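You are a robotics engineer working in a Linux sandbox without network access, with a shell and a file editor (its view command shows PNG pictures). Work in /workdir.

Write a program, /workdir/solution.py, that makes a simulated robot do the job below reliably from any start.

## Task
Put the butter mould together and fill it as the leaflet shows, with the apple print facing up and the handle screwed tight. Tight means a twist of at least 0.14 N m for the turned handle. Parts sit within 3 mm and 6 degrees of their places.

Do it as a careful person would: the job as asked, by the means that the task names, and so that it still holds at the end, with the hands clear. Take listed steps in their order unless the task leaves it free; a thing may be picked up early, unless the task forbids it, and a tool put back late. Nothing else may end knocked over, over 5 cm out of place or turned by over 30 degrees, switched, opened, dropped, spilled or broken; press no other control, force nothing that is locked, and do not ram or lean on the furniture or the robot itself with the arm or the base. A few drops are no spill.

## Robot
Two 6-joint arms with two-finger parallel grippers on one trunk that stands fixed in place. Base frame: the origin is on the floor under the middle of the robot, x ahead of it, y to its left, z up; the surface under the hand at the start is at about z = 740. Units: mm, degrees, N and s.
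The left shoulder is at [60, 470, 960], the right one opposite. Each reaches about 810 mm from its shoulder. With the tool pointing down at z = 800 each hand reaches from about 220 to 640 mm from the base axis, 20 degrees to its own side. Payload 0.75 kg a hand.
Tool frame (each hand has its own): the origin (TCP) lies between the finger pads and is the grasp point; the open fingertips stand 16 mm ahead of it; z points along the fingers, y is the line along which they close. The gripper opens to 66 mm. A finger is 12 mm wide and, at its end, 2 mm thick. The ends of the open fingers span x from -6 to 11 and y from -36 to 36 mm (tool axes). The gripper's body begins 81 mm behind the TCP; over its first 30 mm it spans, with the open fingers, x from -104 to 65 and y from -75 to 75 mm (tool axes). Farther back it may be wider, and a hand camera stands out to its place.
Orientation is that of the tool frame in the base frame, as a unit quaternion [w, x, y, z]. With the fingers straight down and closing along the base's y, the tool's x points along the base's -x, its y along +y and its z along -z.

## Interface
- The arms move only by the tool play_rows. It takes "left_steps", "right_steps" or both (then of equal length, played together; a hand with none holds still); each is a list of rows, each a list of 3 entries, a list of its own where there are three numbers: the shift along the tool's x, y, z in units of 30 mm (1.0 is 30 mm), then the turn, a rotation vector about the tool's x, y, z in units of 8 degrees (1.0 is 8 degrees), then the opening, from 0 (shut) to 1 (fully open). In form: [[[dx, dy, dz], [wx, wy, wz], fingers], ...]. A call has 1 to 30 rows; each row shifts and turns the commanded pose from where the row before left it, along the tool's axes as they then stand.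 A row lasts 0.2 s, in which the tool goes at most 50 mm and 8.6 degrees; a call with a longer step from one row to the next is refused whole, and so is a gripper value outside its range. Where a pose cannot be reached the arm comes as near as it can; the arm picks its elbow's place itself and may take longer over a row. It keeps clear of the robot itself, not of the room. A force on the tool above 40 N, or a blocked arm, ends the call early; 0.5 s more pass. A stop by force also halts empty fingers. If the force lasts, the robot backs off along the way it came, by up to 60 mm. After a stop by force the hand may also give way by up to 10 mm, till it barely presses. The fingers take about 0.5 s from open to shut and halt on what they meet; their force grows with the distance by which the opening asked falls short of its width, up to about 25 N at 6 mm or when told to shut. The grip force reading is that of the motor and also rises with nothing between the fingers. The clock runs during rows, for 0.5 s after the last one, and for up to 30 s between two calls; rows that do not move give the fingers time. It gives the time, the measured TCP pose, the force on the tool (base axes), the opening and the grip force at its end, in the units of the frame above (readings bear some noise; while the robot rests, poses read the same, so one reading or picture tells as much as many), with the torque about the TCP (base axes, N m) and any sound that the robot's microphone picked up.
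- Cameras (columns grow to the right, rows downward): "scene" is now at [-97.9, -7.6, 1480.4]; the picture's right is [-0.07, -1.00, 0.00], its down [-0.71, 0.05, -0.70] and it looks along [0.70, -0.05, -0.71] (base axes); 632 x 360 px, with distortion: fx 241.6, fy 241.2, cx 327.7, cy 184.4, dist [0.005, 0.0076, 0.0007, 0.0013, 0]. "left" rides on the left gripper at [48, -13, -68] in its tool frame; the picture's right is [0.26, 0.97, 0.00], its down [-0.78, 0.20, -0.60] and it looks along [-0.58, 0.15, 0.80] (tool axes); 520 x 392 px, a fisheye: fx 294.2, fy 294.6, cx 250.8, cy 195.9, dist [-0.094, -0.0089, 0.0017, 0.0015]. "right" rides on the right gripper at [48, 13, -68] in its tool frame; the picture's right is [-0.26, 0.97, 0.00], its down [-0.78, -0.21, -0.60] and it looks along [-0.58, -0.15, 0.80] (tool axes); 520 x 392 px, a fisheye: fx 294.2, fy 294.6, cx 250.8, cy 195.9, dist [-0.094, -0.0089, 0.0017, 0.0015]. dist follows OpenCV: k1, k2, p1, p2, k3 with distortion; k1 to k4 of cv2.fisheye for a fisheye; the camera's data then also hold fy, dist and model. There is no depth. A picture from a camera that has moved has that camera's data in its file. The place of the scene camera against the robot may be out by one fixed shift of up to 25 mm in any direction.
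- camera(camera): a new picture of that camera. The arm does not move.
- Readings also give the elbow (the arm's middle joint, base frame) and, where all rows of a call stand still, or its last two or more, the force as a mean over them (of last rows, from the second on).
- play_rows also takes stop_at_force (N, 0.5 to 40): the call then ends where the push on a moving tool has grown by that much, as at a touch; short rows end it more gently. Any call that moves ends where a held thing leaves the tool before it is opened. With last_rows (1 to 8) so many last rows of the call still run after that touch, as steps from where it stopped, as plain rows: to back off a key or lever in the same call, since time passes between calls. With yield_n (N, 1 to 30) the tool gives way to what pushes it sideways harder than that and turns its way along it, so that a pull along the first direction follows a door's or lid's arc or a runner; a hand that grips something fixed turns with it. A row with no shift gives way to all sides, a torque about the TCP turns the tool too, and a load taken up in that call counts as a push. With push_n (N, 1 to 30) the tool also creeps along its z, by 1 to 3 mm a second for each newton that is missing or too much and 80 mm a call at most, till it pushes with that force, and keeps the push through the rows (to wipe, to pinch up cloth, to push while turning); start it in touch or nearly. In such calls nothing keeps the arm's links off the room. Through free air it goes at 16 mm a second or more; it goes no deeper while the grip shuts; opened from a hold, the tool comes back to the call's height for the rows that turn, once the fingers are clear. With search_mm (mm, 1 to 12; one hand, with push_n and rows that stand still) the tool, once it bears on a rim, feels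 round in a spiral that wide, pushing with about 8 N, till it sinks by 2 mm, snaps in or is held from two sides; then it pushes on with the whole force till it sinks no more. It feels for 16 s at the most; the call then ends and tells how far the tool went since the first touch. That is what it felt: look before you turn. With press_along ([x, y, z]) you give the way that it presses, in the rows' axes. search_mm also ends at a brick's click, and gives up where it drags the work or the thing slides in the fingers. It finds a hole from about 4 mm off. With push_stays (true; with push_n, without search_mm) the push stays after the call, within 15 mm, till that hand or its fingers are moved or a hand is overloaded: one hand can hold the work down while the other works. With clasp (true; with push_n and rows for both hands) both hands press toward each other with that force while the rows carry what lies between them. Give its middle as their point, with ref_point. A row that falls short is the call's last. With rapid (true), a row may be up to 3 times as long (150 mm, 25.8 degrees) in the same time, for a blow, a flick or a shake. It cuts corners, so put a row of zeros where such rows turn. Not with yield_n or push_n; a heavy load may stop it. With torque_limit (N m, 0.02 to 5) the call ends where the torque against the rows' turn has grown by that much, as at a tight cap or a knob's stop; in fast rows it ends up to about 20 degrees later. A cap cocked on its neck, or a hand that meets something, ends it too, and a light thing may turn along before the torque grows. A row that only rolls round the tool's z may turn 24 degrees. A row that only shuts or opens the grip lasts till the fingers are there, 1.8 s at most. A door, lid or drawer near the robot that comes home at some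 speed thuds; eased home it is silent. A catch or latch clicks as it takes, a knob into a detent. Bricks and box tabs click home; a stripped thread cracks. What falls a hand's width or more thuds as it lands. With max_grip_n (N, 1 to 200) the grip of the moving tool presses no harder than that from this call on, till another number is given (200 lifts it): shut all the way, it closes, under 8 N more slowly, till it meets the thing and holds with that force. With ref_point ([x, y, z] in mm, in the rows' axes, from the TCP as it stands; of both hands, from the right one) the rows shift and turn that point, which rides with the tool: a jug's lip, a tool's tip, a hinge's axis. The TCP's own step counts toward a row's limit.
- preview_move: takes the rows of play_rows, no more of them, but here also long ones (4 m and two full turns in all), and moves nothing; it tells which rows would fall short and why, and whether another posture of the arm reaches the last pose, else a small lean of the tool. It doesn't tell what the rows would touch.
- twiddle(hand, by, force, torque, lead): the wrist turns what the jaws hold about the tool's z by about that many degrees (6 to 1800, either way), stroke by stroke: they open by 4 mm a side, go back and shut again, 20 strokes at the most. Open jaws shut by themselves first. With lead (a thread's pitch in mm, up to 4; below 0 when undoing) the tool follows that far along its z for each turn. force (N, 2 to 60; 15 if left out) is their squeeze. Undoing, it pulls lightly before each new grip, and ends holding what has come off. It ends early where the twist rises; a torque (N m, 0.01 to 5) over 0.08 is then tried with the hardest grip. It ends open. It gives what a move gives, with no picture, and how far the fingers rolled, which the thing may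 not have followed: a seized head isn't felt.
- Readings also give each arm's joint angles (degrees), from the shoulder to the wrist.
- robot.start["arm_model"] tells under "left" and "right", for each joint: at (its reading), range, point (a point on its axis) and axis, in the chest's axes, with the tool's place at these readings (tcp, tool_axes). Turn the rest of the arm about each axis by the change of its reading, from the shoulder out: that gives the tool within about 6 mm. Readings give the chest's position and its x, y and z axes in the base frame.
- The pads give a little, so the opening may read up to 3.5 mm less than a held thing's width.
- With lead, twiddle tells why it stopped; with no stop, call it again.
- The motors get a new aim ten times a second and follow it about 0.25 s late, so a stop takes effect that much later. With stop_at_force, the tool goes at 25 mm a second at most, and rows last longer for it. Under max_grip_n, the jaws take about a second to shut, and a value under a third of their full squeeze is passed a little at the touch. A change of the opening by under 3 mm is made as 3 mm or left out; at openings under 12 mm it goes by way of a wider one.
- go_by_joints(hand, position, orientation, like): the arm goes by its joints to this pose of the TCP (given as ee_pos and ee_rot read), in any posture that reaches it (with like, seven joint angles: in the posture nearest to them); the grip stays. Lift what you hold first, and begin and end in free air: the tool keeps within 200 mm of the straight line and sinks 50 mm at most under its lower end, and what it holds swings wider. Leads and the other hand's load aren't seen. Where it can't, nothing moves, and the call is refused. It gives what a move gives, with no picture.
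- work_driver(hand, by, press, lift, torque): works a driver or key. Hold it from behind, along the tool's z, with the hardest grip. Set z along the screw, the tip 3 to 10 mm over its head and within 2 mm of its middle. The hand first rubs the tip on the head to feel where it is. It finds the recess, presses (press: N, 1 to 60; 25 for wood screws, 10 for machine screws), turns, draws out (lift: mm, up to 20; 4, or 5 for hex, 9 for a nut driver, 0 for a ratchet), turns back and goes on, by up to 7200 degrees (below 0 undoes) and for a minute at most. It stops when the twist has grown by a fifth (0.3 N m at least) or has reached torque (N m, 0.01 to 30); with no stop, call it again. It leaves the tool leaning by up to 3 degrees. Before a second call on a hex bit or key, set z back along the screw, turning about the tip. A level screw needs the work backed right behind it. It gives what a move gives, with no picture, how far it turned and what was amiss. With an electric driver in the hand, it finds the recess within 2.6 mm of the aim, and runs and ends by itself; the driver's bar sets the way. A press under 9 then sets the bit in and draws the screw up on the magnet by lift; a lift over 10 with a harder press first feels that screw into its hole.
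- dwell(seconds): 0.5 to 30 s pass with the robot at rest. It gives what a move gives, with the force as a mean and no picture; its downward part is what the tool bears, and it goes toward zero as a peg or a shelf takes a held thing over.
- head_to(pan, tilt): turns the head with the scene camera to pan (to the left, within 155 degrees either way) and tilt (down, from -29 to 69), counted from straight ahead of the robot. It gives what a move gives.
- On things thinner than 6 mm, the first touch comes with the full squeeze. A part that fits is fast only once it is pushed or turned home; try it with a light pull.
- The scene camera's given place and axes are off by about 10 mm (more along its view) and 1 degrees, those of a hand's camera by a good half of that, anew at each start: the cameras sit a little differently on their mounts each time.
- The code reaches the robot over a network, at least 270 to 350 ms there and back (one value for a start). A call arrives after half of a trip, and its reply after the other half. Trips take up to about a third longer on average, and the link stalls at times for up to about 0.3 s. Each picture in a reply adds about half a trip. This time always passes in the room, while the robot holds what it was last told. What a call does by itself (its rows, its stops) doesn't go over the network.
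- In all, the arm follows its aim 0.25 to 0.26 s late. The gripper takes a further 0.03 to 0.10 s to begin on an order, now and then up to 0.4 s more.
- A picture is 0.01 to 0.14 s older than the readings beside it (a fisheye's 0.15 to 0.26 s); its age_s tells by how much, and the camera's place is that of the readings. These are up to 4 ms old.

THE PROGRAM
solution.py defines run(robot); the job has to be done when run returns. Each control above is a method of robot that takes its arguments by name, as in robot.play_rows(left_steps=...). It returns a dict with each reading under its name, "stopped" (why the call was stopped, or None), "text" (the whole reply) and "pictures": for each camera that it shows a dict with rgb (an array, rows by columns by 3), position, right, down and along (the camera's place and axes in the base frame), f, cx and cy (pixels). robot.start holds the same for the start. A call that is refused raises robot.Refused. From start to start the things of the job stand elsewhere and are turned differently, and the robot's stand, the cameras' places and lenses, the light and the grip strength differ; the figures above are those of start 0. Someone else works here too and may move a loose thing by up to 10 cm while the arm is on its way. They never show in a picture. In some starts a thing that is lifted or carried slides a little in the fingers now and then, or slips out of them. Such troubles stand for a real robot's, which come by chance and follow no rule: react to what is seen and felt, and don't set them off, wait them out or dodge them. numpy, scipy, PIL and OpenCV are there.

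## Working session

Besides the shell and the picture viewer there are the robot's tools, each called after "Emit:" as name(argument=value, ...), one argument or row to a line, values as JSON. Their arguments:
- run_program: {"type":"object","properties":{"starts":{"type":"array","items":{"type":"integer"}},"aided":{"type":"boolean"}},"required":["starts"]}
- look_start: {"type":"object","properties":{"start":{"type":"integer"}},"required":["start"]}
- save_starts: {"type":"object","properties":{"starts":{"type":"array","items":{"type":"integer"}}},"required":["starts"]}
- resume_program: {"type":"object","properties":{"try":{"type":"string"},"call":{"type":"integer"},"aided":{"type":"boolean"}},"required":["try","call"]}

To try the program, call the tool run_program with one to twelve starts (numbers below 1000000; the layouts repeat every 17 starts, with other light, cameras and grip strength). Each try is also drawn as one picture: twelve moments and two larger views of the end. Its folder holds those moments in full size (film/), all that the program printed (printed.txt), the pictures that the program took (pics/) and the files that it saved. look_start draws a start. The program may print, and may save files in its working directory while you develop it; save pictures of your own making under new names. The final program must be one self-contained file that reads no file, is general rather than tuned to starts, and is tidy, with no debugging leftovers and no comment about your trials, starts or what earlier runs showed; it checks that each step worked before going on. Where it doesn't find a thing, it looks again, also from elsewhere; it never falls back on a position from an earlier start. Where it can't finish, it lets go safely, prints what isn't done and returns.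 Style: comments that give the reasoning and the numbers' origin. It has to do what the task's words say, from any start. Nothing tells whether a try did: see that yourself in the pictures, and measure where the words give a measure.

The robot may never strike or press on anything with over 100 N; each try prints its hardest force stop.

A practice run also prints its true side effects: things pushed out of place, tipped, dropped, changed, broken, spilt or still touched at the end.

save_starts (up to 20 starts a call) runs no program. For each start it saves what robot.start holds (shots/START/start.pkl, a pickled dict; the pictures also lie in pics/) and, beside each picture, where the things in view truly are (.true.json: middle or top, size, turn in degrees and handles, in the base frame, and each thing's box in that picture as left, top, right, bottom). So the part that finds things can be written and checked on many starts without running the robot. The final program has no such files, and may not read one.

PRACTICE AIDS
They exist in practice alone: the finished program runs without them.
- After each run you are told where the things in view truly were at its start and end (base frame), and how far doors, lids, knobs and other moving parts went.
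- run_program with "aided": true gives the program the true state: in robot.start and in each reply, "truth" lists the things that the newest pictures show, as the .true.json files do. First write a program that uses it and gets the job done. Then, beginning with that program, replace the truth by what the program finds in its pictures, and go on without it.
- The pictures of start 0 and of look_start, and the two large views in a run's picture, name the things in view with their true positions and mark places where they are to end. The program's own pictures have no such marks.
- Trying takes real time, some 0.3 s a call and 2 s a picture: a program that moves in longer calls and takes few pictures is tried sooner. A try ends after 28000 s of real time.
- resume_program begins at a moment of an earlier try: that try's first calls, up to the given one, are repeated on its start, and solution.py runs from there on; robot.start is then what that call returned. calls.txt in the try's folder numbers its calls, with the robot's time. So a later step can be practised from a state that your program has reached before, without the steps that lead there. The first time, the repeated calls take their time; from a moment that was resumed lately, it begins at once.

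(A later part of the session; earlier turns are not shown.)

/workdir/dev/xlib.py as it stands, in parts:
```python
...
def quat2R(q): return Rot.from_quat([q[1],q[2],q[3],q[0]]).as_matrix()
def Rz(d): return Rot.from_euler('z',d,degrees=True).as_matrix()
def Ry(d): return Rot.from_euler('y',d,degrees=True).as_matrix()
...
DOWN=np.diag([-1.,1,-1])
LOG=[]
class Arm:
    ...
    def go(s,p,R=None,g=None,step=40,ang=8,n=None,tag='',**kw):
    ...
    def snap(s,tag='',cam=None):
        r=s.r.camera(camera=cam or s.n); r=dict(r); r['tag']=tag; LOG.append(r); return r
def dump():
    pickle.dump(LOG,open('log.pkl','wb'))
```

View /workdir/tmp/a.png

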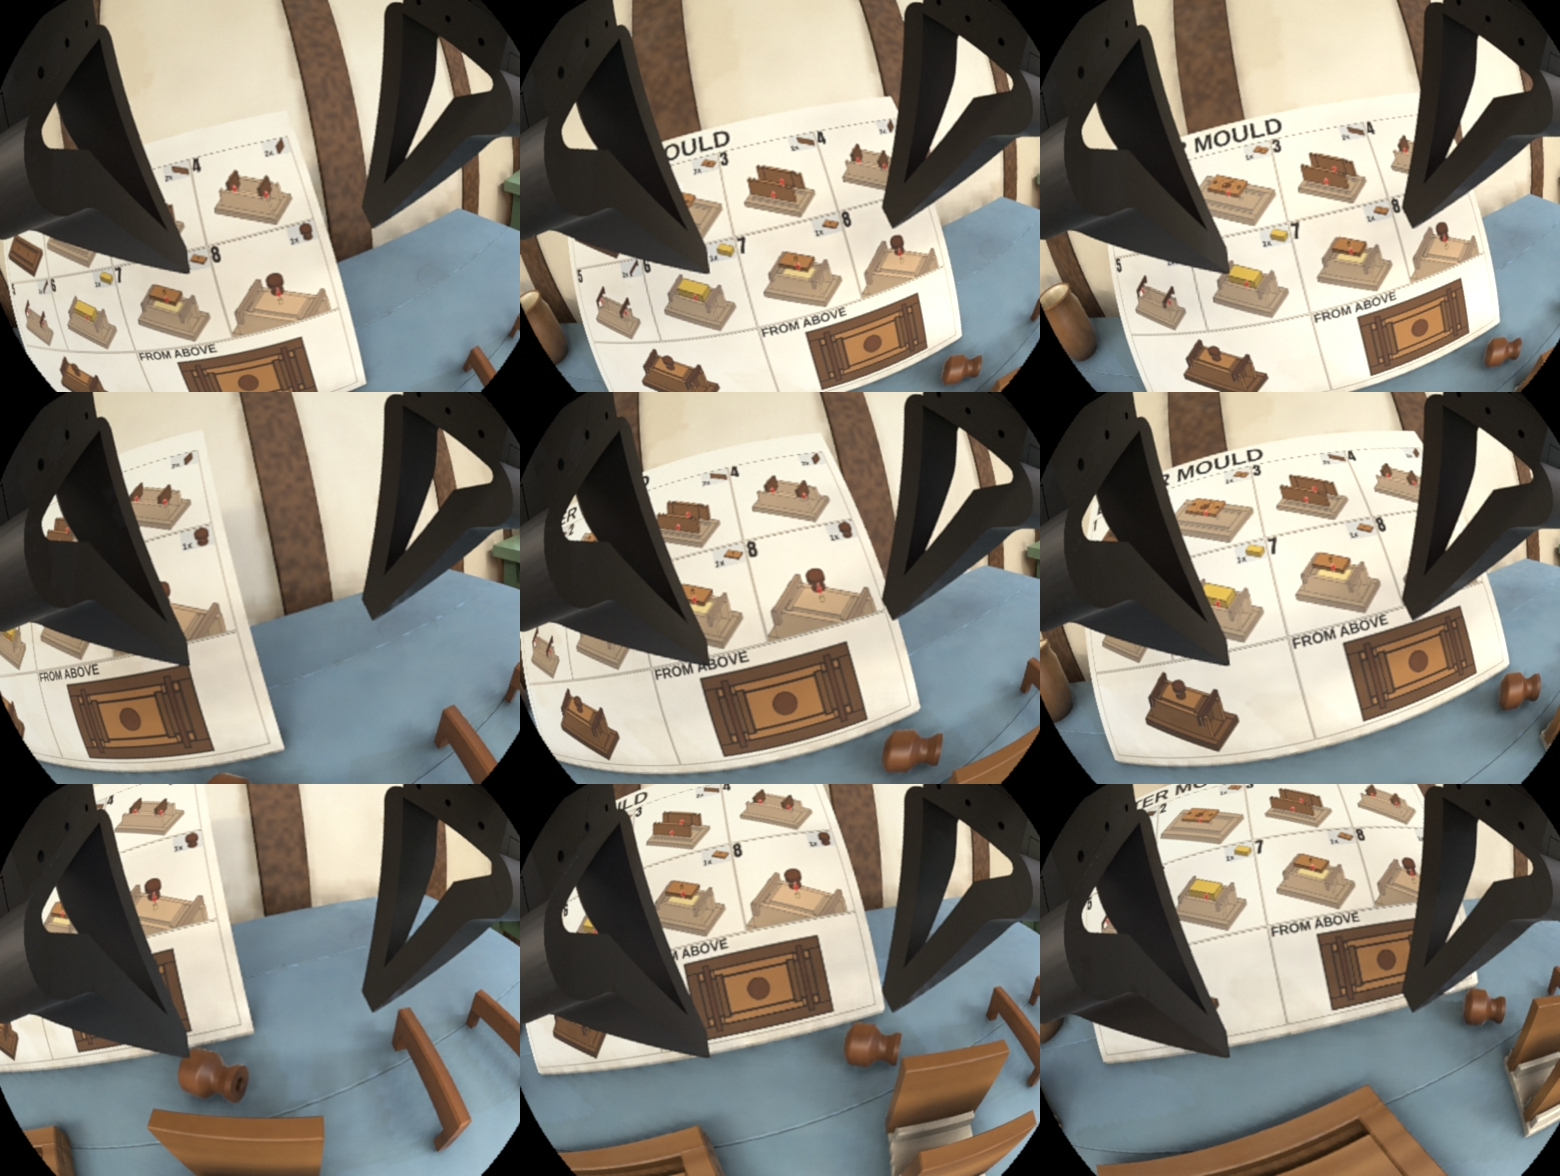

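```bash
cd /workdir; cat >> dev/xlib.py <<'EOF'
SH={'left':np.array([60,470,960.]),'right':np.array([60,-470,960.])}
def ik(hand,p,R,flip=False):
    w=np.array(p)-199.7*R[:,2]-SH[hand]
    a=np.degrees(np.arctan2(w[1],w[0])); r=np.hypot(w[0],w[1]); d=np.linalg.norm(w)
    L1,L2=305.94,300.
    c=(d*d-L1*L1-L2*L2)/(2*L1*L2)
    if c>1: return None
    e=np.arccos(c); b=np.arctan2(r,w[2])-np.arctan2(L2*np.sin(e),L1+L2*np.cos(e))
    q2=np.degrees(b)-11.31; q4=np.degrees(e)+11.31
    F=Rz(a)@Ry(q2+q4); M=F.T@R
    q5,q6,q7=Rot.from_matrix(M).as_euler('ZYZ',degrees=True)
    if flip: q5,q6,q7=(q5+360)%360-180,-q6,(q7+360)%360-180
    s=1 if hand=='right' else -1
    return np.array([s*a,q2,0,q4,s*q5,q6,s*q7])
CAMT={'left':np.array([48,-13,-68.]),'right':np.array([48,13,-68.])}
def tool(az,tilt,roll):
    "tool z leaning by tilt toward azimuth az; roll about it (0: camera behind)"
    return Rz(az)@Ry(-tilt)@DOWN@Rz(roll)
def sync(A):
    r=A.last; A.p=np.array(r[A.n+'_ee_pos']);A.R=quat2R(r[A.n+'_ee_rot'])
EOF
python - <<'EOF'
import sys; sys.path.insert(0,'dev')
from xlib import *
for s in (0,4,7):
  d=pickle.load(open(f'shots/{s}/start.pkl','rb'))
  for h in ('left','right'): print(ik(h,d[h+'_ee_pos'],quat2R(d[h+'_ee_rot'])).round(1),d[h+'_joint angles'])
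print(ik('right',[481.9, -150.8, 1004.5],quat2R([0.358, 0.006, 0.934, 0.002])).round(1))
for h,ys in(('right',(-260,-160,-60)),('left',(-60,50))):
  for y in ys:
    for z,x in ((950,740),(880,715),(810,690)):
      print(h,y,z,ik(h,[x,y,z],tool(20 if h=='right' else -25,80,170 if h=='left' else -170)))
EOF
```

```text
[ 61.4  22.6   0.   56.    0.  102.3  61.2] [61.4, 22.8, 0.0, 55.8, 0.1, 102.4, 61.1]
[34.4 11.5  0.  81.6  0.  87.7 34.1] [34.4, 11.6, 0.0, 81.4, 0.0, 87.9, 34.1]
[52.7 20.   0.  71.2  0.  89.6 52.5] [52.7, 20.1, 0.0, 71.1, 0.1, 89.8, 52.5]
[-50.6   1.7   0.   92.   -0.2  87.9 -50.3] [-50.6, 1.9, 0.0, 91.8, -0.1, 88.0, -50.4]
[-43.3   1.8   0.   87.   -0.   92.9 -43.2] [-43.3, 1.8, 0.0, 86.9, 0.0, 92.9, -43.2]
[41.5 10.2  0.  81.3 -0.1 89.3 41.2] [41.5, 10.4, 0.0, 81.1, -0.1, 89.4, 41.2]
[ 47.9  16.1   0.   89.1 -39.6  51.2  67.6]
right -260 950 [ 16.07924939  44.66574278   0.          74.56738816 168.40834638
  19.57995868  20.25614267]
right -260 880 [ 16.88664287  48.88453764   0.          82.26094804 174.08500503
  31.26652909  14.51960504]
right -260 810 [ 17.7766596   55.59875702   0.          86.06371131 176.70771366
  41.70208992  12.0729973 ]
right -160 950 [  26.11334553   52.03113431    0.           60.01189772 -153.07974983
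   13.39400687  -15.22212892]
right -160 880 [  27.30489266   55.11249388    0.           68.87306251 -162.70043738
   24.90323353   -4.49967808]
right -160 810 [  28.60083457   60.95215662    0.           73.08324722 -165.06122571
   34.84206499   -0.84685289]
right -60 950 [  34.68806658   70.50943645    0.           23.09409871  -65.56966477
   15.91793989 -102.67857799]
right -60 880 [  36.08923036   67.69828536    0.           42.51508014 -120.9995855
   18.56622727  -44.76462224]
right -60 810 [  37.5911493    71.66286917    0.           48.94567968 -137.82530149
   26.31486379  -25.92740261]
left -60 950 None
left -60 880 None
left -60 810 None
left 50 950 [  33.87769985   72.9744147     0.           18.13168234  -44.46747577
   12.53053215 -124.66914729]
left 50 880 [  35.24556554   68.36519072    0.           41.13754128 -132.38292098
   13.71781984  -34.99276694]
left 50 810 [  36.71253767   72.11783293    0.           47.95688775 -149.01906557
   22.85347223  -16.89293999]
```

View /workdir/runs/003_start0/film.png

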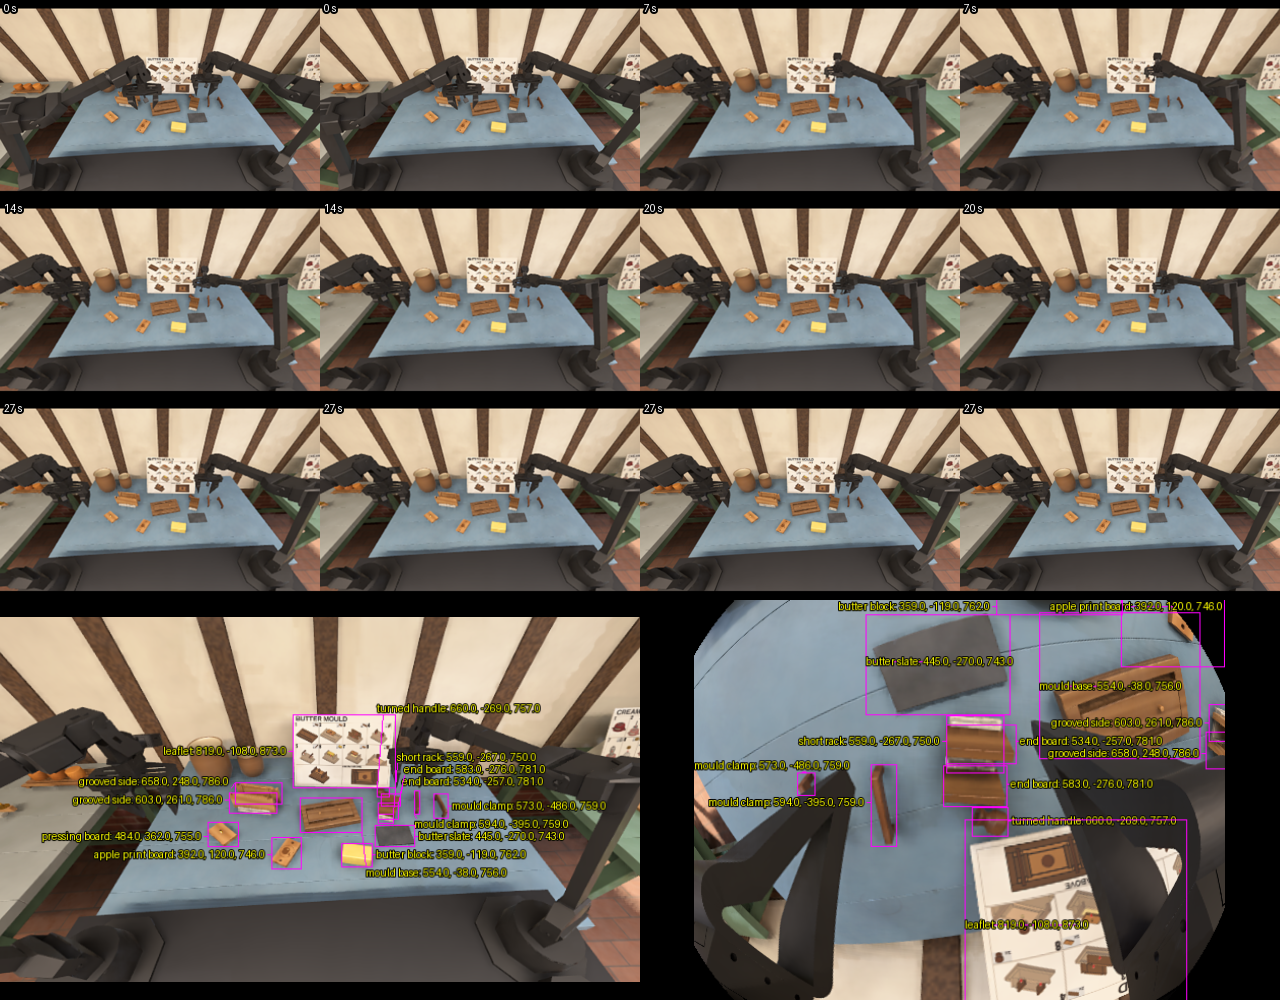

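```bash
cd /workdir; cat dev/xlib.py > solution.py; cat >> solution.py <<'EOF'
def best(hand,p,rolls=(0,),tilts=range(0,80,5)):
    v=np.array(p)-SH[hand]; az=np.degrees(np.arctan2(v[1],v[0]))
    for t in tilts:
        R=tool(az,t,rolls[0]); q=ik(hand,p,R)
        if q is not None and q[3]>25 and q[1]<68: return R
def run(robot):
    A=Arm(robot,'right');L=Arm(robot,'left')
    L.go([300,450,1080],DOWN)
    def view(H,p,R,tag):
        if R is None: print('no',tag); return
        r=H.go(p,R,tag=tag)
        if np.linalg.norm(np.array(r[H.n+'_ee_pos'])-H.p)>20: print(r['text'][:300]); sync(H)
        H.snap(tag); LOG[-1]['state']=r
    A.go([560,-200,1020],tool(30,40,0))
    for H,ys in((A,(-260,-160,-70)),(L,(20,))):
        if H is L:
            A.go([560,-250,1020],tool(30,40,0)); A.go([300,-450,1080],DOWN); L.go([560,100,1020],tool(-30,40,0))
        for x,z in ((785,985),(750,915),(700,840)):
            for y in ys:
                p=[x+(y+108)*0.07,y,z]
                R=best(H.n,p,tilts=range(35,80,5))
                if R is None: p[0]-=35; R=best(H.n,p,tilts=range(35,80,5))
                if R is None: p[0]-=35; R=best(H.n,p,tilts=range(35,80,5))
                if z<850: p[2]+=40
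                view(H,p,R,'leaf')
    dump()
EOF
```

```text
(no output)
```

Emit:
run_program(
  starts=[0],
)

```text
start 0: the program ran to its end; ended at 36 s after 27 calls; force stops 1, the hardest at 46 N; side effects: none; picture: runs/004_start0/film.png
truly, at the start (base frame, mm): mould base middle [554.0, -38.0, 756.0], turned 99.0 degrees; apple print board middle [392.0, 120.0, 746.0], turned 152.0 degrees; grooved side middle [603.0, 261.0, 786.0], turned -103.0 degrees; end board middle [534.0, -257.0, 781.0], turned -22.0 degrees; mould clamp middle [594.0, -395.0, 759.0], turned -104.0 degrees; grooved side middle [658.0, 248.0, 786.0], turned 77.0 degrees; end board middle [583.0, -276.0, 781.0], turned -22.0 degrees; mould clamp middle [573.0, -486.0, 759.0], turned 89.0 degrees; butter block middle [359.0, -119.0, 762.0], turned 78.0 degrees; pressing board middle [484.0, 362.0, 755.0], turned -132.0 degrees; turned handle middle [660.0, -269.0, 757.0], turned -129.0 degrees; butter slate middle [445.0, -270.0, 743.0], turned -90.0 degrees; short rack middle [559.0, -267.0, 750.0], turned -112.0 degrees
truly, at the end (base frame, mm): mould base middle [554.0, -38.0, 756.0], turned 99.0 degrees; apple print board middle [392.0, 120.0, 746.0], turned 152.0 degrees; grooved side middle [603.0, 261.0, 786.0], turned -103.0 degrees; end board middle [534.0, -257.0, 781.0], turned -22.0 degrees; mould clamp middle [594.0, -395.0, 759.0], turned -104.0 degrees; grooved side middle [658.0, 248.0, 786.0], turned 77.0 degrees; end board middle [583.0, -276.0, 781.0], turned -22.0 degrees; mould clamp middle [573.0, -486.0, 759.0], turned 89.0 degrees; butter block middle [359.0, -119.0, 762.0], turned 78.0 degrees; pressing board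 middle [484.0, 362.0, 755.0], turned -132.0 degrees; turned handle middle [660.0, -269.0, 757.0], turned -129.0 degrees; butter slate middle [445.0, -270.0, 743.0], turned -90.0 degrees; short rack middle [559.0, -267.0, 750.0], turned -112.0 degrees; leaflet middle [819.0, -108.0, 873.0], turned -94.0 degrees; long rack middle [630.0, 254.0, 750.0], turned -103.0 degrees; small salting crock middle [860.0, 310.0, 796.0], turned -90.0 degrees
left  t 2.8 cmd [ 300.  450. 1080.] err [1.2 0.6 0. ] [-0.8 -0.1 -0.1] F [6.6, -0.3, 1.7] w 65.9 None []
right  t 5.0 cmd [ 560. -200. 1020.] err [-0.1 -0.3  2.5] [-0.2  0.3 -0.2] F [-3.0, -1.3, 0.9] w 65.9 None []
right leaf t 7.0 cmd [ 774.4 -260.   985. ] err [-1.6 -2.2 -3.9] [-0.1  1.1  0.1] F [-19.8, -6.0, -2.2] w 65.9 None []
right leaf t 9.1 cmd [ 781.4 -160.   985. ] err [-2.5  3.  -4.1] [-0.4  1.1  0.1] F [-19.5, -8.3, 0.6] w 65.9 None []
right leaf t 11.0 cmd [717.7 -70.  985. ] err [ -2.    5.2 -19.5] [-0.8  1.3  0.3] F [-4.4, -2.7, -4.5] w 65.9 None []
clock: 11.0
left_ee_pos: [299.7, 450.7, 1079.5]
left_ee_rot: [-0.002, 0.001, 1.0, -0.009]
left_force: [3.6, -0.9, 1.9]
left_wrist_torque: [0.06, -0.2, 0.04]
left_gripper_width: 65.9
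left_gripper_force: 0.0
left_joint angles: [3.8, -22.2, 0.0, 108.6, 1.0, 93.8, 3.7]
left_elbow: [2.0, 474.2, 1260.3]
r
right leaf t 13.7 cmd [ 739.4 -260.   915. ] err [ 4.3 -7.3 15.3] [ 1.2 -0.9 -0.6] F [-4.6, -1.2, 0.8] w 65.9 None []
right leaf t 15.6 cmd [ 746.4 -160.   915. ] err [-1.  -1.  16.8] [ 0.6 -0.3 -0.2] F [-20.3, -7.4, -0.4] w 65.9 None []
right leaf t 17.6 cmd [717.7 -70.  915. ] err [ 1.  -1.4 18.8] [ 0.6 -0.8 -0. ] F [-19.7, -12.8, 0.8] w 65.9 None []
right leaf t 20.0 cmd [ 689.4 -260.   880. ] err [ 4.5 -6.  -1.1] [ 0.9  0.  -0.7] F [19.4, 7.0, -4.1] w 65.9 None []
right leaf t 22.0 cmd [ 696.4 -160.   880. ] err [ 1.7 -1.4 14.4] [ 0.8 -0.4 -0.2] F [-19.1, -8.8, -0.2] w 65.9 None []
right leaf t 23.9 cmd [702.7 -70.  880. ] err [ 3.  -2.4 18.1] [ 0.3 -0.5 -0.3] F [-18.4, -11.8, 1.4] w 65.9 None []
right  t 25.7 cmd [ 560. -250. 1020.] err [ 126.1  158.  -149.1] [ 5.8 -9.3  2. ] F [-17.9, -10.7, 1.3] w 65.9 stopped in row 3 (right hand): the force on the tool passed its limit at 46 N (the readings are from after the stop); the commanded pose is now the measured one []
right  t 28.3 cmd [ 300. -450. 1080.] err [ 130.7  148.9 -217.6] [ 5.9 -9.4  2.1] F [9.0, 3.6, -4.1] w 65.9 None []
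left  t 31.6 cmd [ 560.  100. 1020.] err [-2.1  2.2 -1.3] [-0.1  1.   0.2] F [-11.4, 8.7, -2.7] w 65.9 None []
no leaf
left leaf t 33.6 cmd [689.  20. 915.] err [-4.8 -3.3 -5.4] [ 0.2  1.3 -0. ] F [-18.1, 13.2, 2.6] w 65.9 None []
left leaf t 35.2 cmd [674.  20. 880.] err [ 2.9 -2.9  6.1] [-0.7 -0.3  0.1] F [1.7, -0.3, 3.0] w 65.9 None []
```

```bash
cd /workdir; python -c "
import pickle,cv2,numpy as np
L=pickle.load(open('runs/004_start0/log.pkl','rb'))
print(len(L))
def im(r):
    p=list(r['pictures'].values())[0]
    return cv2.resize(cv2.rotate(p['rgb'][:,:,::-1],cv2.ROTATE_180)[60:392,60:460],None,fx=1.6,fy=1.6,interpolation=cv2.INTER_CUBIC)
ims=[im(r) for r in L]
sel=[0,1,2,3,4,5,9,10,8]
cv2.imwrite('tmp/a.png',np.vstack([np.hstack([ims[j] for j in sel[i*3:3+i*3]]) for i in range(3)]))
"
```

```text
11
```

View /workdir/tmp/a.png

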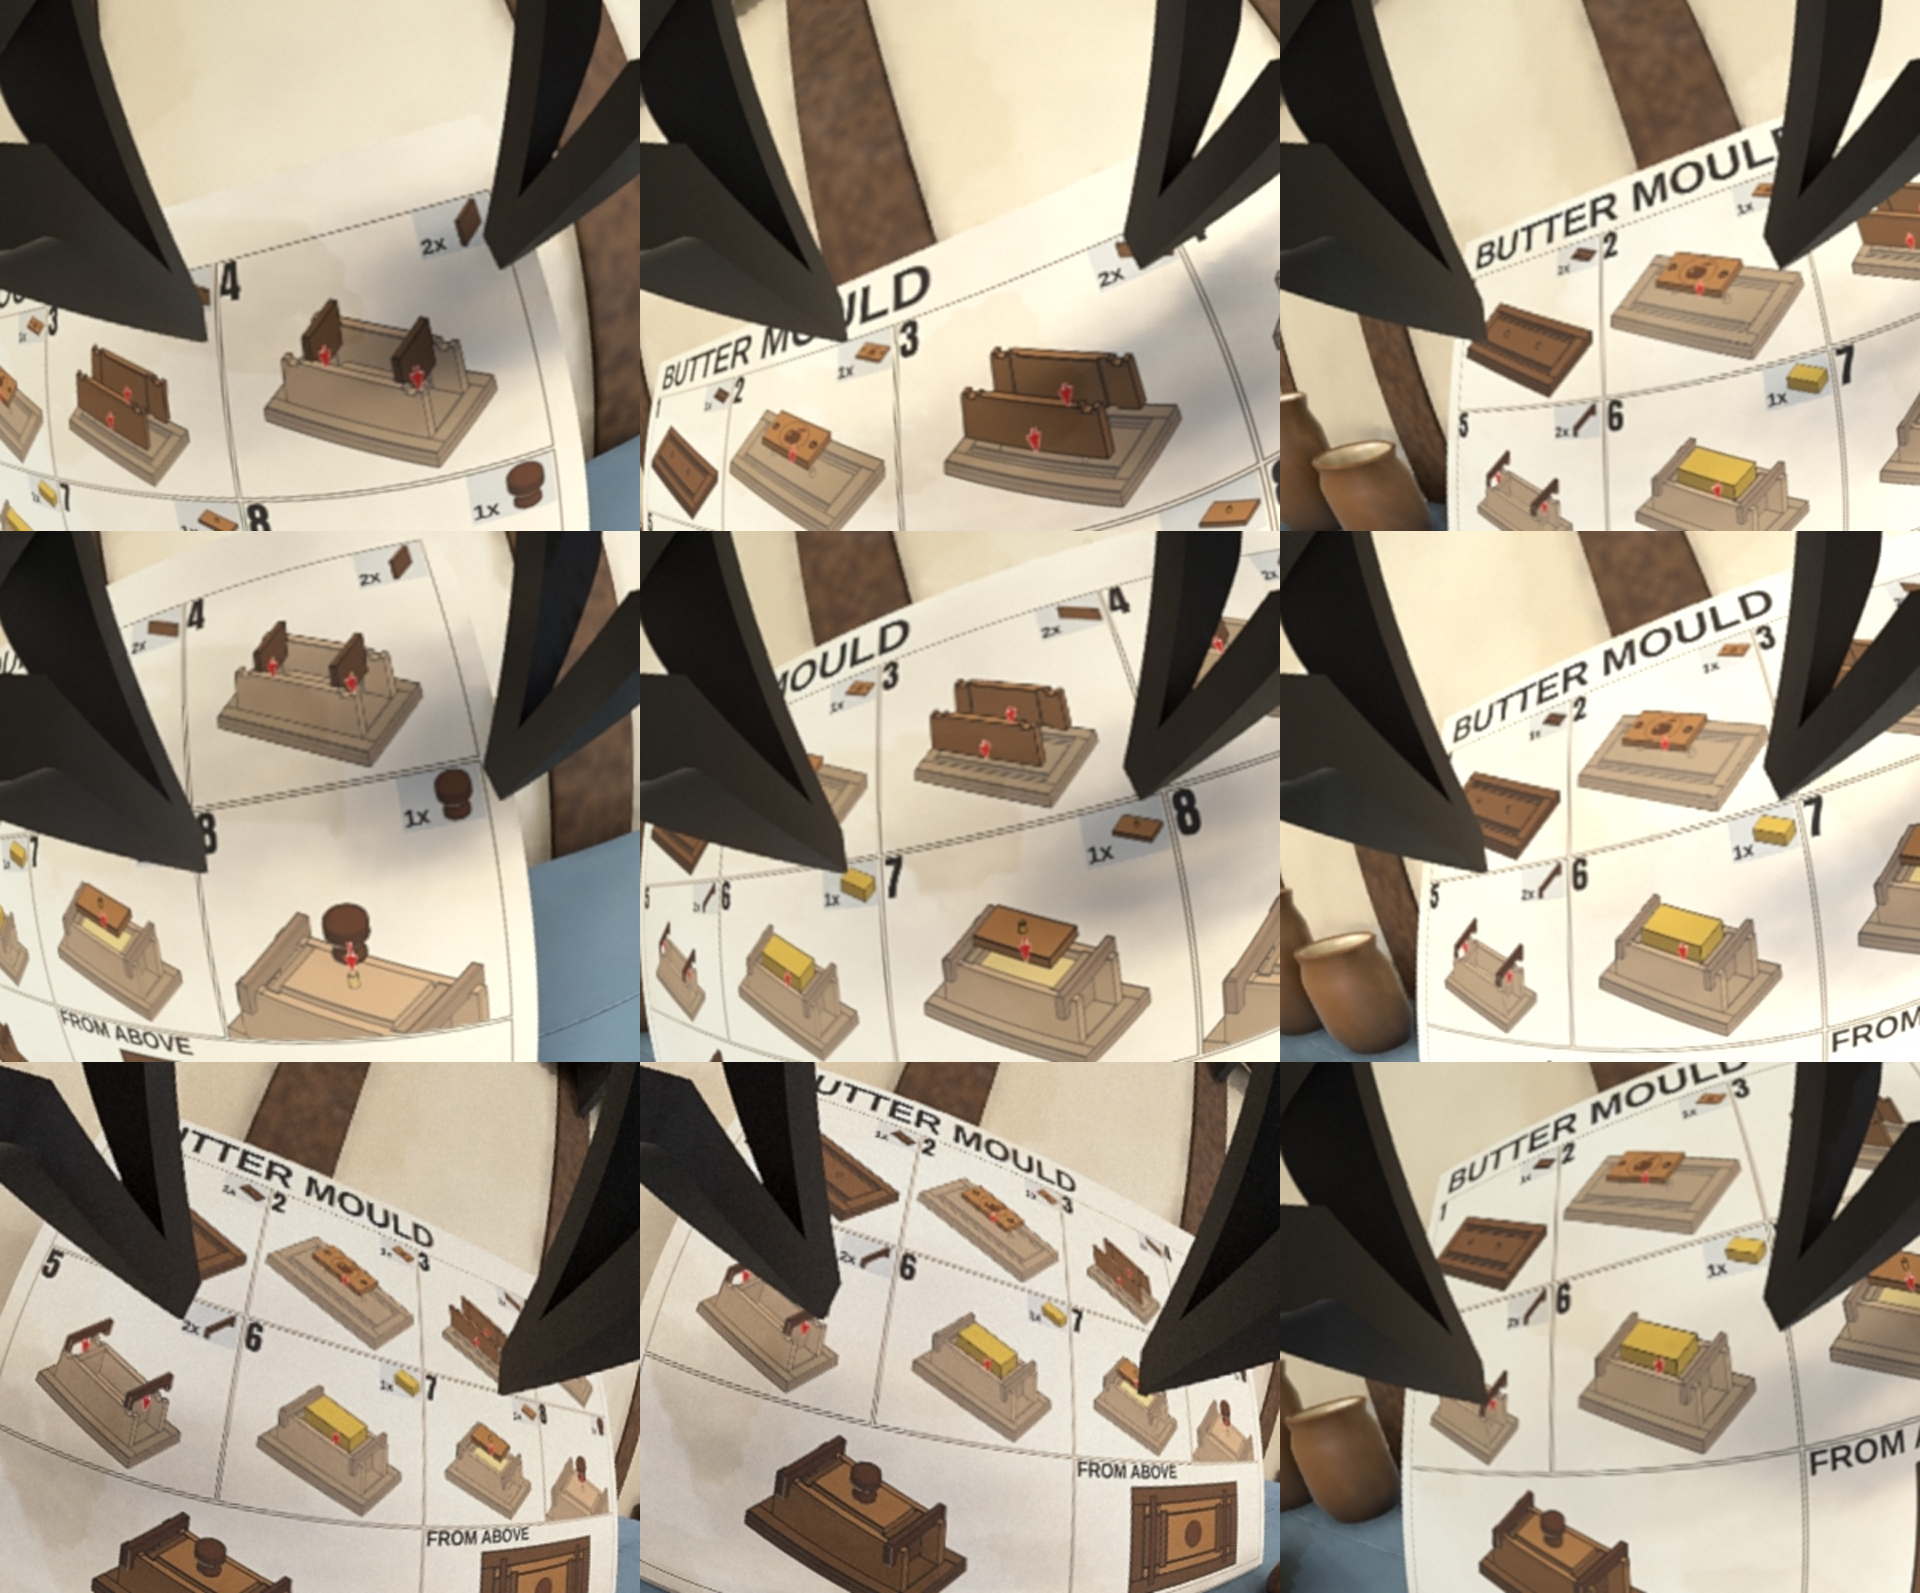

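```bash
cd /workdir; python - <<'EOF'
import sys; sys.path.insert(0,'dev')
from xlib import *
from scipy.optimize import least_squares
D=[]
for s in range(17):
  d=pickle.load(open(f'shots/{s}/start.pkl','rb'))
  for h in ('left','right'):
    m=d['arm_model'][h]; P=np.array(m['point']); q=m['at']
    e=P[3]-P[1]; w=P[5]-P[3]
    D.append([np.linalg.norm(e),np.degrees(np.arctan2(np.hypot(*e[:2]),e[2]))-q[1],np.linalg.norm(w),np.degrees(np.arctan2(np.hypot(*w[:2]),w[2]))-q[1]-q[3],np.linalg.norm(m['tcp']-P[5])])
D=np.array(D);print(np.median(D,0),D.std(0))
EOF
cat >> dev/xlib.py <<'EOF'
def fk(hand,q):
    s=1 if hand=='right' else -1
    A=Rz(s*q[0]); F=A@Ry(q[1]+q[3])
    e=SH[hand]+A@Ry(q[1]+11.31)@[0,0,305.94]; w=e+F@[0,0,300.]
    R=F@Rz(s*q[4])@Ry(q[5])@Rz(s*q[6])
    return w+199.7*R[:,2],R
LO=np.array([-175,-104,0,2,-175,-105,-175]);HI=np.array([175,70,0,178,175,126,175])
def okq(q): return q is not None and (q>=LO+3*(HI>0)).all() and (q<=HI-3*(HI>0)).all() and q[3]>28 and q[5]>15
def jgo(A,p,R,g=None,tag='',vmax=30,**kw):
    q0=ik(A.n,A.p,A.R);q1=ik(A.n,p,R)
    ts=np.linspace(0,1,101);P=[fk(A.n,q0+(q1-q0)*t) for t in ts]
    d=[max(np.linalg.norm(P[i+1][0]-P[i][0])/vmax,Rot.from_matrix(P[i][1].T@P[i+1][1]).magnitude()*57.3/7.5,np.abs(q1-q0)[[0,1,3]].max()/100/4) for i in range(100)]
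    c=np.r_[0,np.cumsum(d)];n=int(np.ceil(c[-1]))+2
    w=np.minimum(np.minimum(np.arange(1,n+1),np.arange(n,0,-1))/2.,1);u=np.interp(np.cumsum(w)/w.sum()*c[-1],c,ts)
    rows=[]
    for t in u: rows+=A.rows(*fk(A.n,q0+(q1-q0)*t),g,n=1)
    while rows:
        r=A.r.play_rows(**{A.n+'_steps':rows[:30]},**kw);rows=rows[30:]
        if r['stopped']: print(r['stopped']); A.last=r; sync(A); return r
    A.last=r
    e=Rot.from_matrix(quat2R(r[A.n+'_ee_rot'])@A.R.T).as_rotvec(degrees=True)
    print(A.n,tag,'t',r['clock'],'cmd',A.p.round(0),'err',(np.array(r[A.n+'_ee_pos'])-A.p).round(1),e.round(1),'F',r[A.n+'_force'],r[A.n+'_gripper_width'])
    return r
def viewpose(hand,target,az,dist,pitch=None):
    "camera looks at target, from behind along azimuth az"
    v=np.array(target)-SH[hand]; a=np.degrees(np.arctan2(v[1],v[0]))
    for t in range(0,60,5):
        R=Rz(a)@Ry(-t)@Rz(-a)@tool(az,-(pitch or 0),0)
        look=-CAMT[hand]/np.linalg.norm(CAMT[hand])
        p=np.array(target)-R@look*(dist-84)+R@[0,0,-12]
        if okq(ik(hand,p,R)): return p,R
EOF
cat dev/xlib.py > solution.py; cat >> solution.py <<'EOF'
def run(robot):
    H={'right':Arm(robot,'right'),'left':Arm(robot,'left')}
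    home={'left':([300,450,1000],DOWN),'right':([300,-450,1000],DOWN)}
    for h in H: jgo(H[h],*home[h])
    T=robot.camera(camera='scene')['truth']
    print([t['name'] for t in T])
    for h in H:
      A=H[h]
      for t in T:
        c=np.array(t['centre'],float); n=t['name']
        if (c[1]>0)!=(h=='left') or 'rack' in n or n in('leaflet','butter slate') or 'crock' in n: continue
        top=t['foot_top_z'][1]
        d={'mould base':170,'grooved side':190,'end board':170}.get(n,140)
        azs=[(t['yaw']+k+180)%360-180 for k in (0,45,90,180,225,270)]
        v=c-SH[h]; a=np.degrees(np.arctan2(v[1],v[0]))
        azs.sort(key=lambda z:(z-a+180)%360)
        first=True
        for az in azs:
            c2=c.copy(); 
            if n=='grooved side': c2[2]+=10
            vp=viewpose(h,c2,az,d)
            if vp is None: print('no',n,az); continue
            p,R=vp
            if p[2]<top+30: p[2]=top+30
            if not okq(ik(h,p,R)): continue
            if first:
                jgo(A,*fk(h,ik(h,A.p,A.R)+[0,-14,0,0,0,0,0])); jgo(A,*fk(h,ik(h,p,R)+[0,-14,0,0,0,0,0])); first=False
            r=jgo(A,p,R,tag=n)
            A.snap(n); LOG[-1]['state']=r; LOG[-1]['thing']=t
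      jgo(A,*fk(h,ik(h,A.p,A.R)+[0,-14,0,0,0,0,0])); jgo(A,*home[h])
    dump()
EOF
sed -i 's/^    for h in H: jgo(H\[h\],\*home\[h\])/    for h in H: jgo(H[h],*home[h])\n    robot.head_to(pan=0,tilt=50)/' solution.py
```

```text
[3.05853445e+02 1.12271935e+01 3.00000800e+02 3.98513933e-04
 1.99727014e+02] [0.03003271 0.00635036 0.04834032 0.00836997 0.04216816]
```

Emit:
run_program(
  starts=[13],
  aided=true,
)

```text
start 13: the program ran to its end; ended at 356 s after 163 calls; force stops 0; side effects: none; picture: runs/005_start13/film.png
truly, at the start (base frame, mm): mould base middle [568.0, 59.0, 756.0], turned -6.0 degrees; apple print board middle [356.0, 81.0, 746.0], turned -175.0 degrees; grooved side middle [507.0, 331.0, 786.0], turned -94.0 degrees; end board middle [556.0, -173.0, 781.0], turned 24.0 degrees; mould clamp middle [419.0, -312.0, 759.0], turned 78.0 degrees; grooved side middle [562.0, 327.0, 786.0], turned 86.0 degrees; end board middle [604.0, -152.0, 781.0], turned 24.0 degrees; mould clamp middle [600.0, -285.0, 759.0], turned 19.0 degrees; butter block middle [281.0, -69.0, 762.0], turned -110.0 degrees; pressing board middle [402.0, 342.0, 755.0], turned 74.0 degrees; turned handle middle [520.0, -305.0, 757.0], turned -138.0 degrees; butter slate middle [445.0, -170.0, 743.0], turned -90.0 degrees; short rack middle [580.0, -163.0, 750.0], turned -66.0 degrees
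truly, at the end (base frame, mm): mould base middle [568.0, 59.0, 756.0], turned -6.0 degrees; apple print board middle [356.0, 81.0, 746.0], turned -175.0 degrees; grooved side middle [507.0, 331.0, 786.0], turned -94.0 degrees; end board middle [556.0, -173.0, 781.0], turned 24.0 degrees; mould clamp middle [419.0, -312.0, 759.0], turned 78.0 degrees; grooved side middle [562.0, 327.0, 786.0], turned 86.0 degrees; end board middle [604.0, -152.0, 781.0], turned 24.0 degrees; mould clamp middle [600.0, -285.0, 759.0], turned 19.0 degrees; butter block middle [281.0, -69.0, 762.0], turned -110.0 degrees; pressing board middle [402.0, 342.0, 755.0], turned 74.0 degrees; turned handle middle [520.0, -305.0, 757.0], turned -138.0 degrees; long rack middle [535.0, 329.0, 750.0], turned -94.0 degrees; butter slate middle [445.0, -170.0, 743.0], turned -90.0 degrees
67.7 cmd [568. 343. 894.] err [ 0.  -1.8  0.1] [-0.8  0.1 -0. ] F [-13.3, 3.5, -1.5] 66.0
left grooved side t 272.1 cmd [495. 392. 894.] err [  0.1  -3.  -10.4] [-0.6  1.3 -0.5] F [14.0, -2.1, -2.6] 66.0
left grooved side t 275.5 cmd [455. 366. 894.] err [ 2.  -0.9 -9.4] [-0.6  1.3 -0.3] F [12.3, -3.9, -3.2] 66.0
left grooved side t 278.8 cmd [446. 319. 894.] err [-2.  -0.4 -6. ] [-0.3  0.9 -0.2] F [-0.8, 0.3, -3.3] 66.0
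left grooved side t 283.1 cmd [519. 270. 894.] err [-0.4 -0.3  0. ] [-0.6  0.   0. ] F [-12.6, 6.5, -1.3] 66.0
left grooved side t 286.3 cmd [559. 296. 894.] err [-1.1 -1.8 -1.5] [-0.7  0.2 -0.5] F [-14.5, 4.0, -0.6] 66.0
left  t 289.3 cmd [ 559.  296. 1023.] err [  1.7  -1.5 -16.6] [-0.   2.  -0.1] F [8.5, -3.5, -3.0] 66.0
left  t 300.1 cmd [ 622.  339. 1035.] err [-0.  -2.4 -2.9] [-0.9  0.4 -0. ] F [-8.6, 1.9, -2.0] 66.0
left grooved side t 302.4 cmd [623. 339. 894.] err [ 1.  -2.2  2.5] [-0.9 -0.2  0.2] F [0.4, 0.0, 3.1] 66.0
left grooved side t 306.8 cmd [550. 388. 894.] err [ -0.8  -3.3 -13.8] [-0.7  1.7 -0.5] F [17.6, -3.0, -2.2] 66.0
left grooved side t 310.1 cmd [510. 362. 894.] err [  0.2  -2.2 -10.1] [-0.7  1.6 -0. ] F [13.4, -3.2, -2.5] 66.0
left grooved side t 313.3 cmd [501. 315. 894.] err [-1.9 -1.1 -8.3] [-0.4  1.   0.2] F [-4.7, 2.5, -3.8] 66.0
left grooved side t 317.9 cmd [574. 266. 894.] err [ 0.1 -1.3 -0.9] [-0.7  0.3 -0.2] F [-18.2, 6.2, -1.2] 66.0
left grooved side t 321.2 cmd [614. 292. 894.] err [-0.7 -4.4 -0.9] [-0.6  0.3 -0.1] F [-5.4, 1.2, 1.1] 66.0
no pressing board 164.0
left  t 324.0 cmd [ 613.  293. 1036.] err [  2.6  -1.  -16.3] [-0.3  1.7  0.1] F [19.2, -6.3, 3.8] 66.0
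left  t 332.6 cmd [427. 368. 903.] err [-0.4 -4.4 -6. ] [-0.5  1.1  0.3] F [9.8, -3.3, -2.0] 66.0
left pressing board t 334.7 cmd [402. 375. 812.] err [ 2.  -5.   2.4] [-1.  -0.6  0.5] F [-0.8, -0.3, 3.2] 66.0
left pressing board t 337.9 cmd [379. 366. 812.] err [-0.1 -4.1 -4.9] [-0.7  0.7  0.1] F [9.4, -2.8, -5.3] 66.0
left pressing board t 341.1 cmd [369. 342. 812.] err [-0.1 -4.4 -4.5] [-0.6  0.4  0.1] F [8.0, -2.9, -4.3] 66.0
left pressing board t 345.5 cmd [402. 309. 812.] err [-0.7 -2.5  0.1] [-0.8 -0.   0.3] F [-8.0, 3.4, 0.3] 66.0
left pressing board t 348.9 cmd [425. 318. 812.] err [-0.9 -4.4  0.7] [-0.7  0.2  0.1] F [-7.9, 3.9, 0.4] 66.0
left  t 351.5 cmd [447. 309. 912.] err [-1.4 -3.9 -7. ] [-0.4  1.1  0. ] F [7.4, -3.4, -3.6] 66.0
left  t 356.2 cmd [ 300.  450. 1000.] err [ 2.8 -3.2 -3.9] [-1.  -0.2  0.2] F [8.4, -0.1, 0.9] 66.0
```

```bash
cd /workdir; cat > dev/mont.py <<'EOF'
import pickle,cv2,numpy as np,sys
def montage(ims,cols,path='tmp/a.png'):
    h=max(i.shape[0] for i in ims);w=max(i.shape[1] for i in ims)
    ims=[cv2.copyMakeBorder(i,0,h-i.shape[0],0,w-i.shape[1],0) for i in ims]
    while len(ims)%cols: ims.append(ims[0]*0)
    cv2.imwrite(path,np.vstack([np.hstack(ims[i:i+cols]) for i in range(0,len(ims),cols)]))
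if __name__=='__main__':
    L=pickle.load(open(sys.argv[1]+'/log.pkl','rb'))
    sel=[int(a) for a in sys.argv[2].split(',')]; cols=int(sys.argv[3]); z=float(sys.argv[4]); crop=[int(a) for a in sys.argv[5].split(',')] if len(sys.argv)>5 else [0,0,1000,1000]
    ims=[]
    for i in sel:
        p=list(L[i]['pictures'].values())[0]
        im=cv2.rotate(p['rgb'][:,:,::-1],cv2.ROTATE_180)[crop[1]:crop[3],crop[0]:crop[2]]
        im=cv2.resize(im,None,fx=z,fy=z,interpolation=cv2.INTER_CUBIC)
        cv2.putText(im,str(i),(5,20),0,0.7,(0,255,255),2); ims.append(im)
    montage(ims,cols)
EOF
python -c "
import pickle
L=pickle.load(open('runs/005_start13/log.pkl','rb'))
print([(i,r['tag'],list(r['pictures'])[0][0]) for i,r in enumerate(L)])"; python dev/mont.py runs/005_start13 0,1,2,3,4,5 3 1.2
```

```text
[(0, 'end board', 'r'), (1, 'end board', 'r'), (2, 'end board', 'r'), (3, 'end board', 'r'), (4, 'end board', 'r'), (5, 'mould clamp', 'r'), (6, 'mould clamp', 'r'), (7, 'mould clamp', 'r'), (8, 'mould clamp', 'r'), (9, 'mould clamp', 'r'), (10, 'mould clamp', 'r'), (11, 'end board', 'r'), (12, 'end board', 'r'), (13, 'end board', 'r'), (14, 'end board', 'r'), (15, 'end board', 'r'), (16, 'mould clamp', 'r'), (17, 'mould clamp', 'r'), (18, 'mould clamp', 'r'), (19, 'mould clamp', 'r'), (20, 'mould clamp', 'r'), (21, 'butter block', 'r'), (22, 'butter block', 'r'), (23, 'butter block', 'r'), (24, 'butter block', 'r'), (25, 'butter block', 'r'), (26, 'butter block', 'r'), (27, 'turned handle', 'r'), (28, 'turned handle', 'r'), (29, 'turned handle', 'r'), (30, 'turned handle', 'r'), (31, 'turned handle', 'r'), (32, 'turned handle', 'r'), (33, 'mould base', 'l'), (34, 'mould base', 'l'), (35, 'mould base', 'l'), (36, 'mould base', 'l'), (37, 'mould base', 'l'), (38, 'mould base',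 'l'), (39, 'apple print board', 'l'), (40, 'apple print board', 'l'), (41, 'apple print board', 'l'), (42, 'apple print board', 'l'), (43, 'apple print board', 'l'), (44, 'apple print board', 'l'), (45, 'grooved side', 'l'), (46, 'grooved side', 'l'), (47, 'grooved side', 'l'), (48, 'grooved side', 'l'), (49, 'grooved side', 'l'), (50, 'grooved side', 'l'), (51, 'grooved side', 'l'), (52, 'grooved side', 'l'), (53, 'grooved side', 'l'), (54, 'grooved side', 'l'), (55, 'grooved side', 'l'), (56, 'grooved side', 'l'), (57, 'pressing board', 'l'), (58, 'pressing board', 'l'), (59, 'pressing board', 'l'), (60, 'pressing board', 'l'), (61, 'pressing board', 'l')]
```

View /workdir/tmp/a.png

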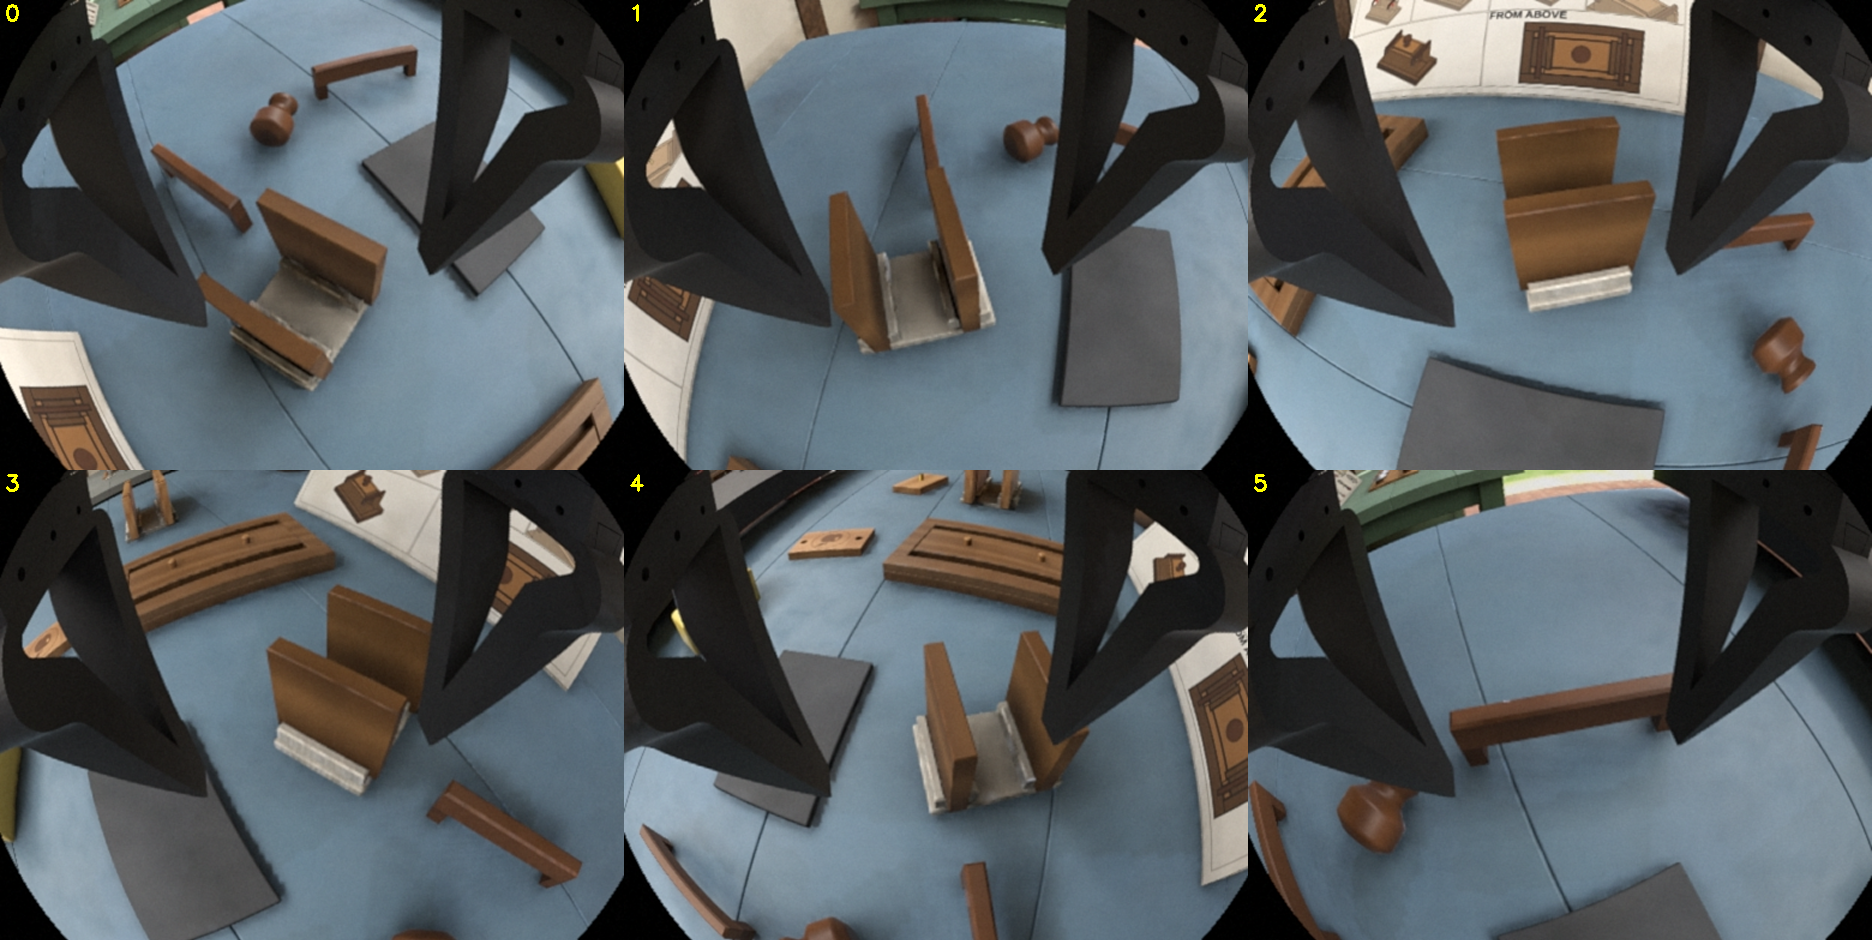

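```bash
cd /workdir; python dev/mont.py runs/005_start13 33,34,35,36,37,38 3 1.8 90,40,440,392; cp tmp/a.png tmp/b.png; python dev/mont.py runs/005_start13 45,46,47,48,49,52 3 1.8 90,40,440,392
```

```text
(no output)
```

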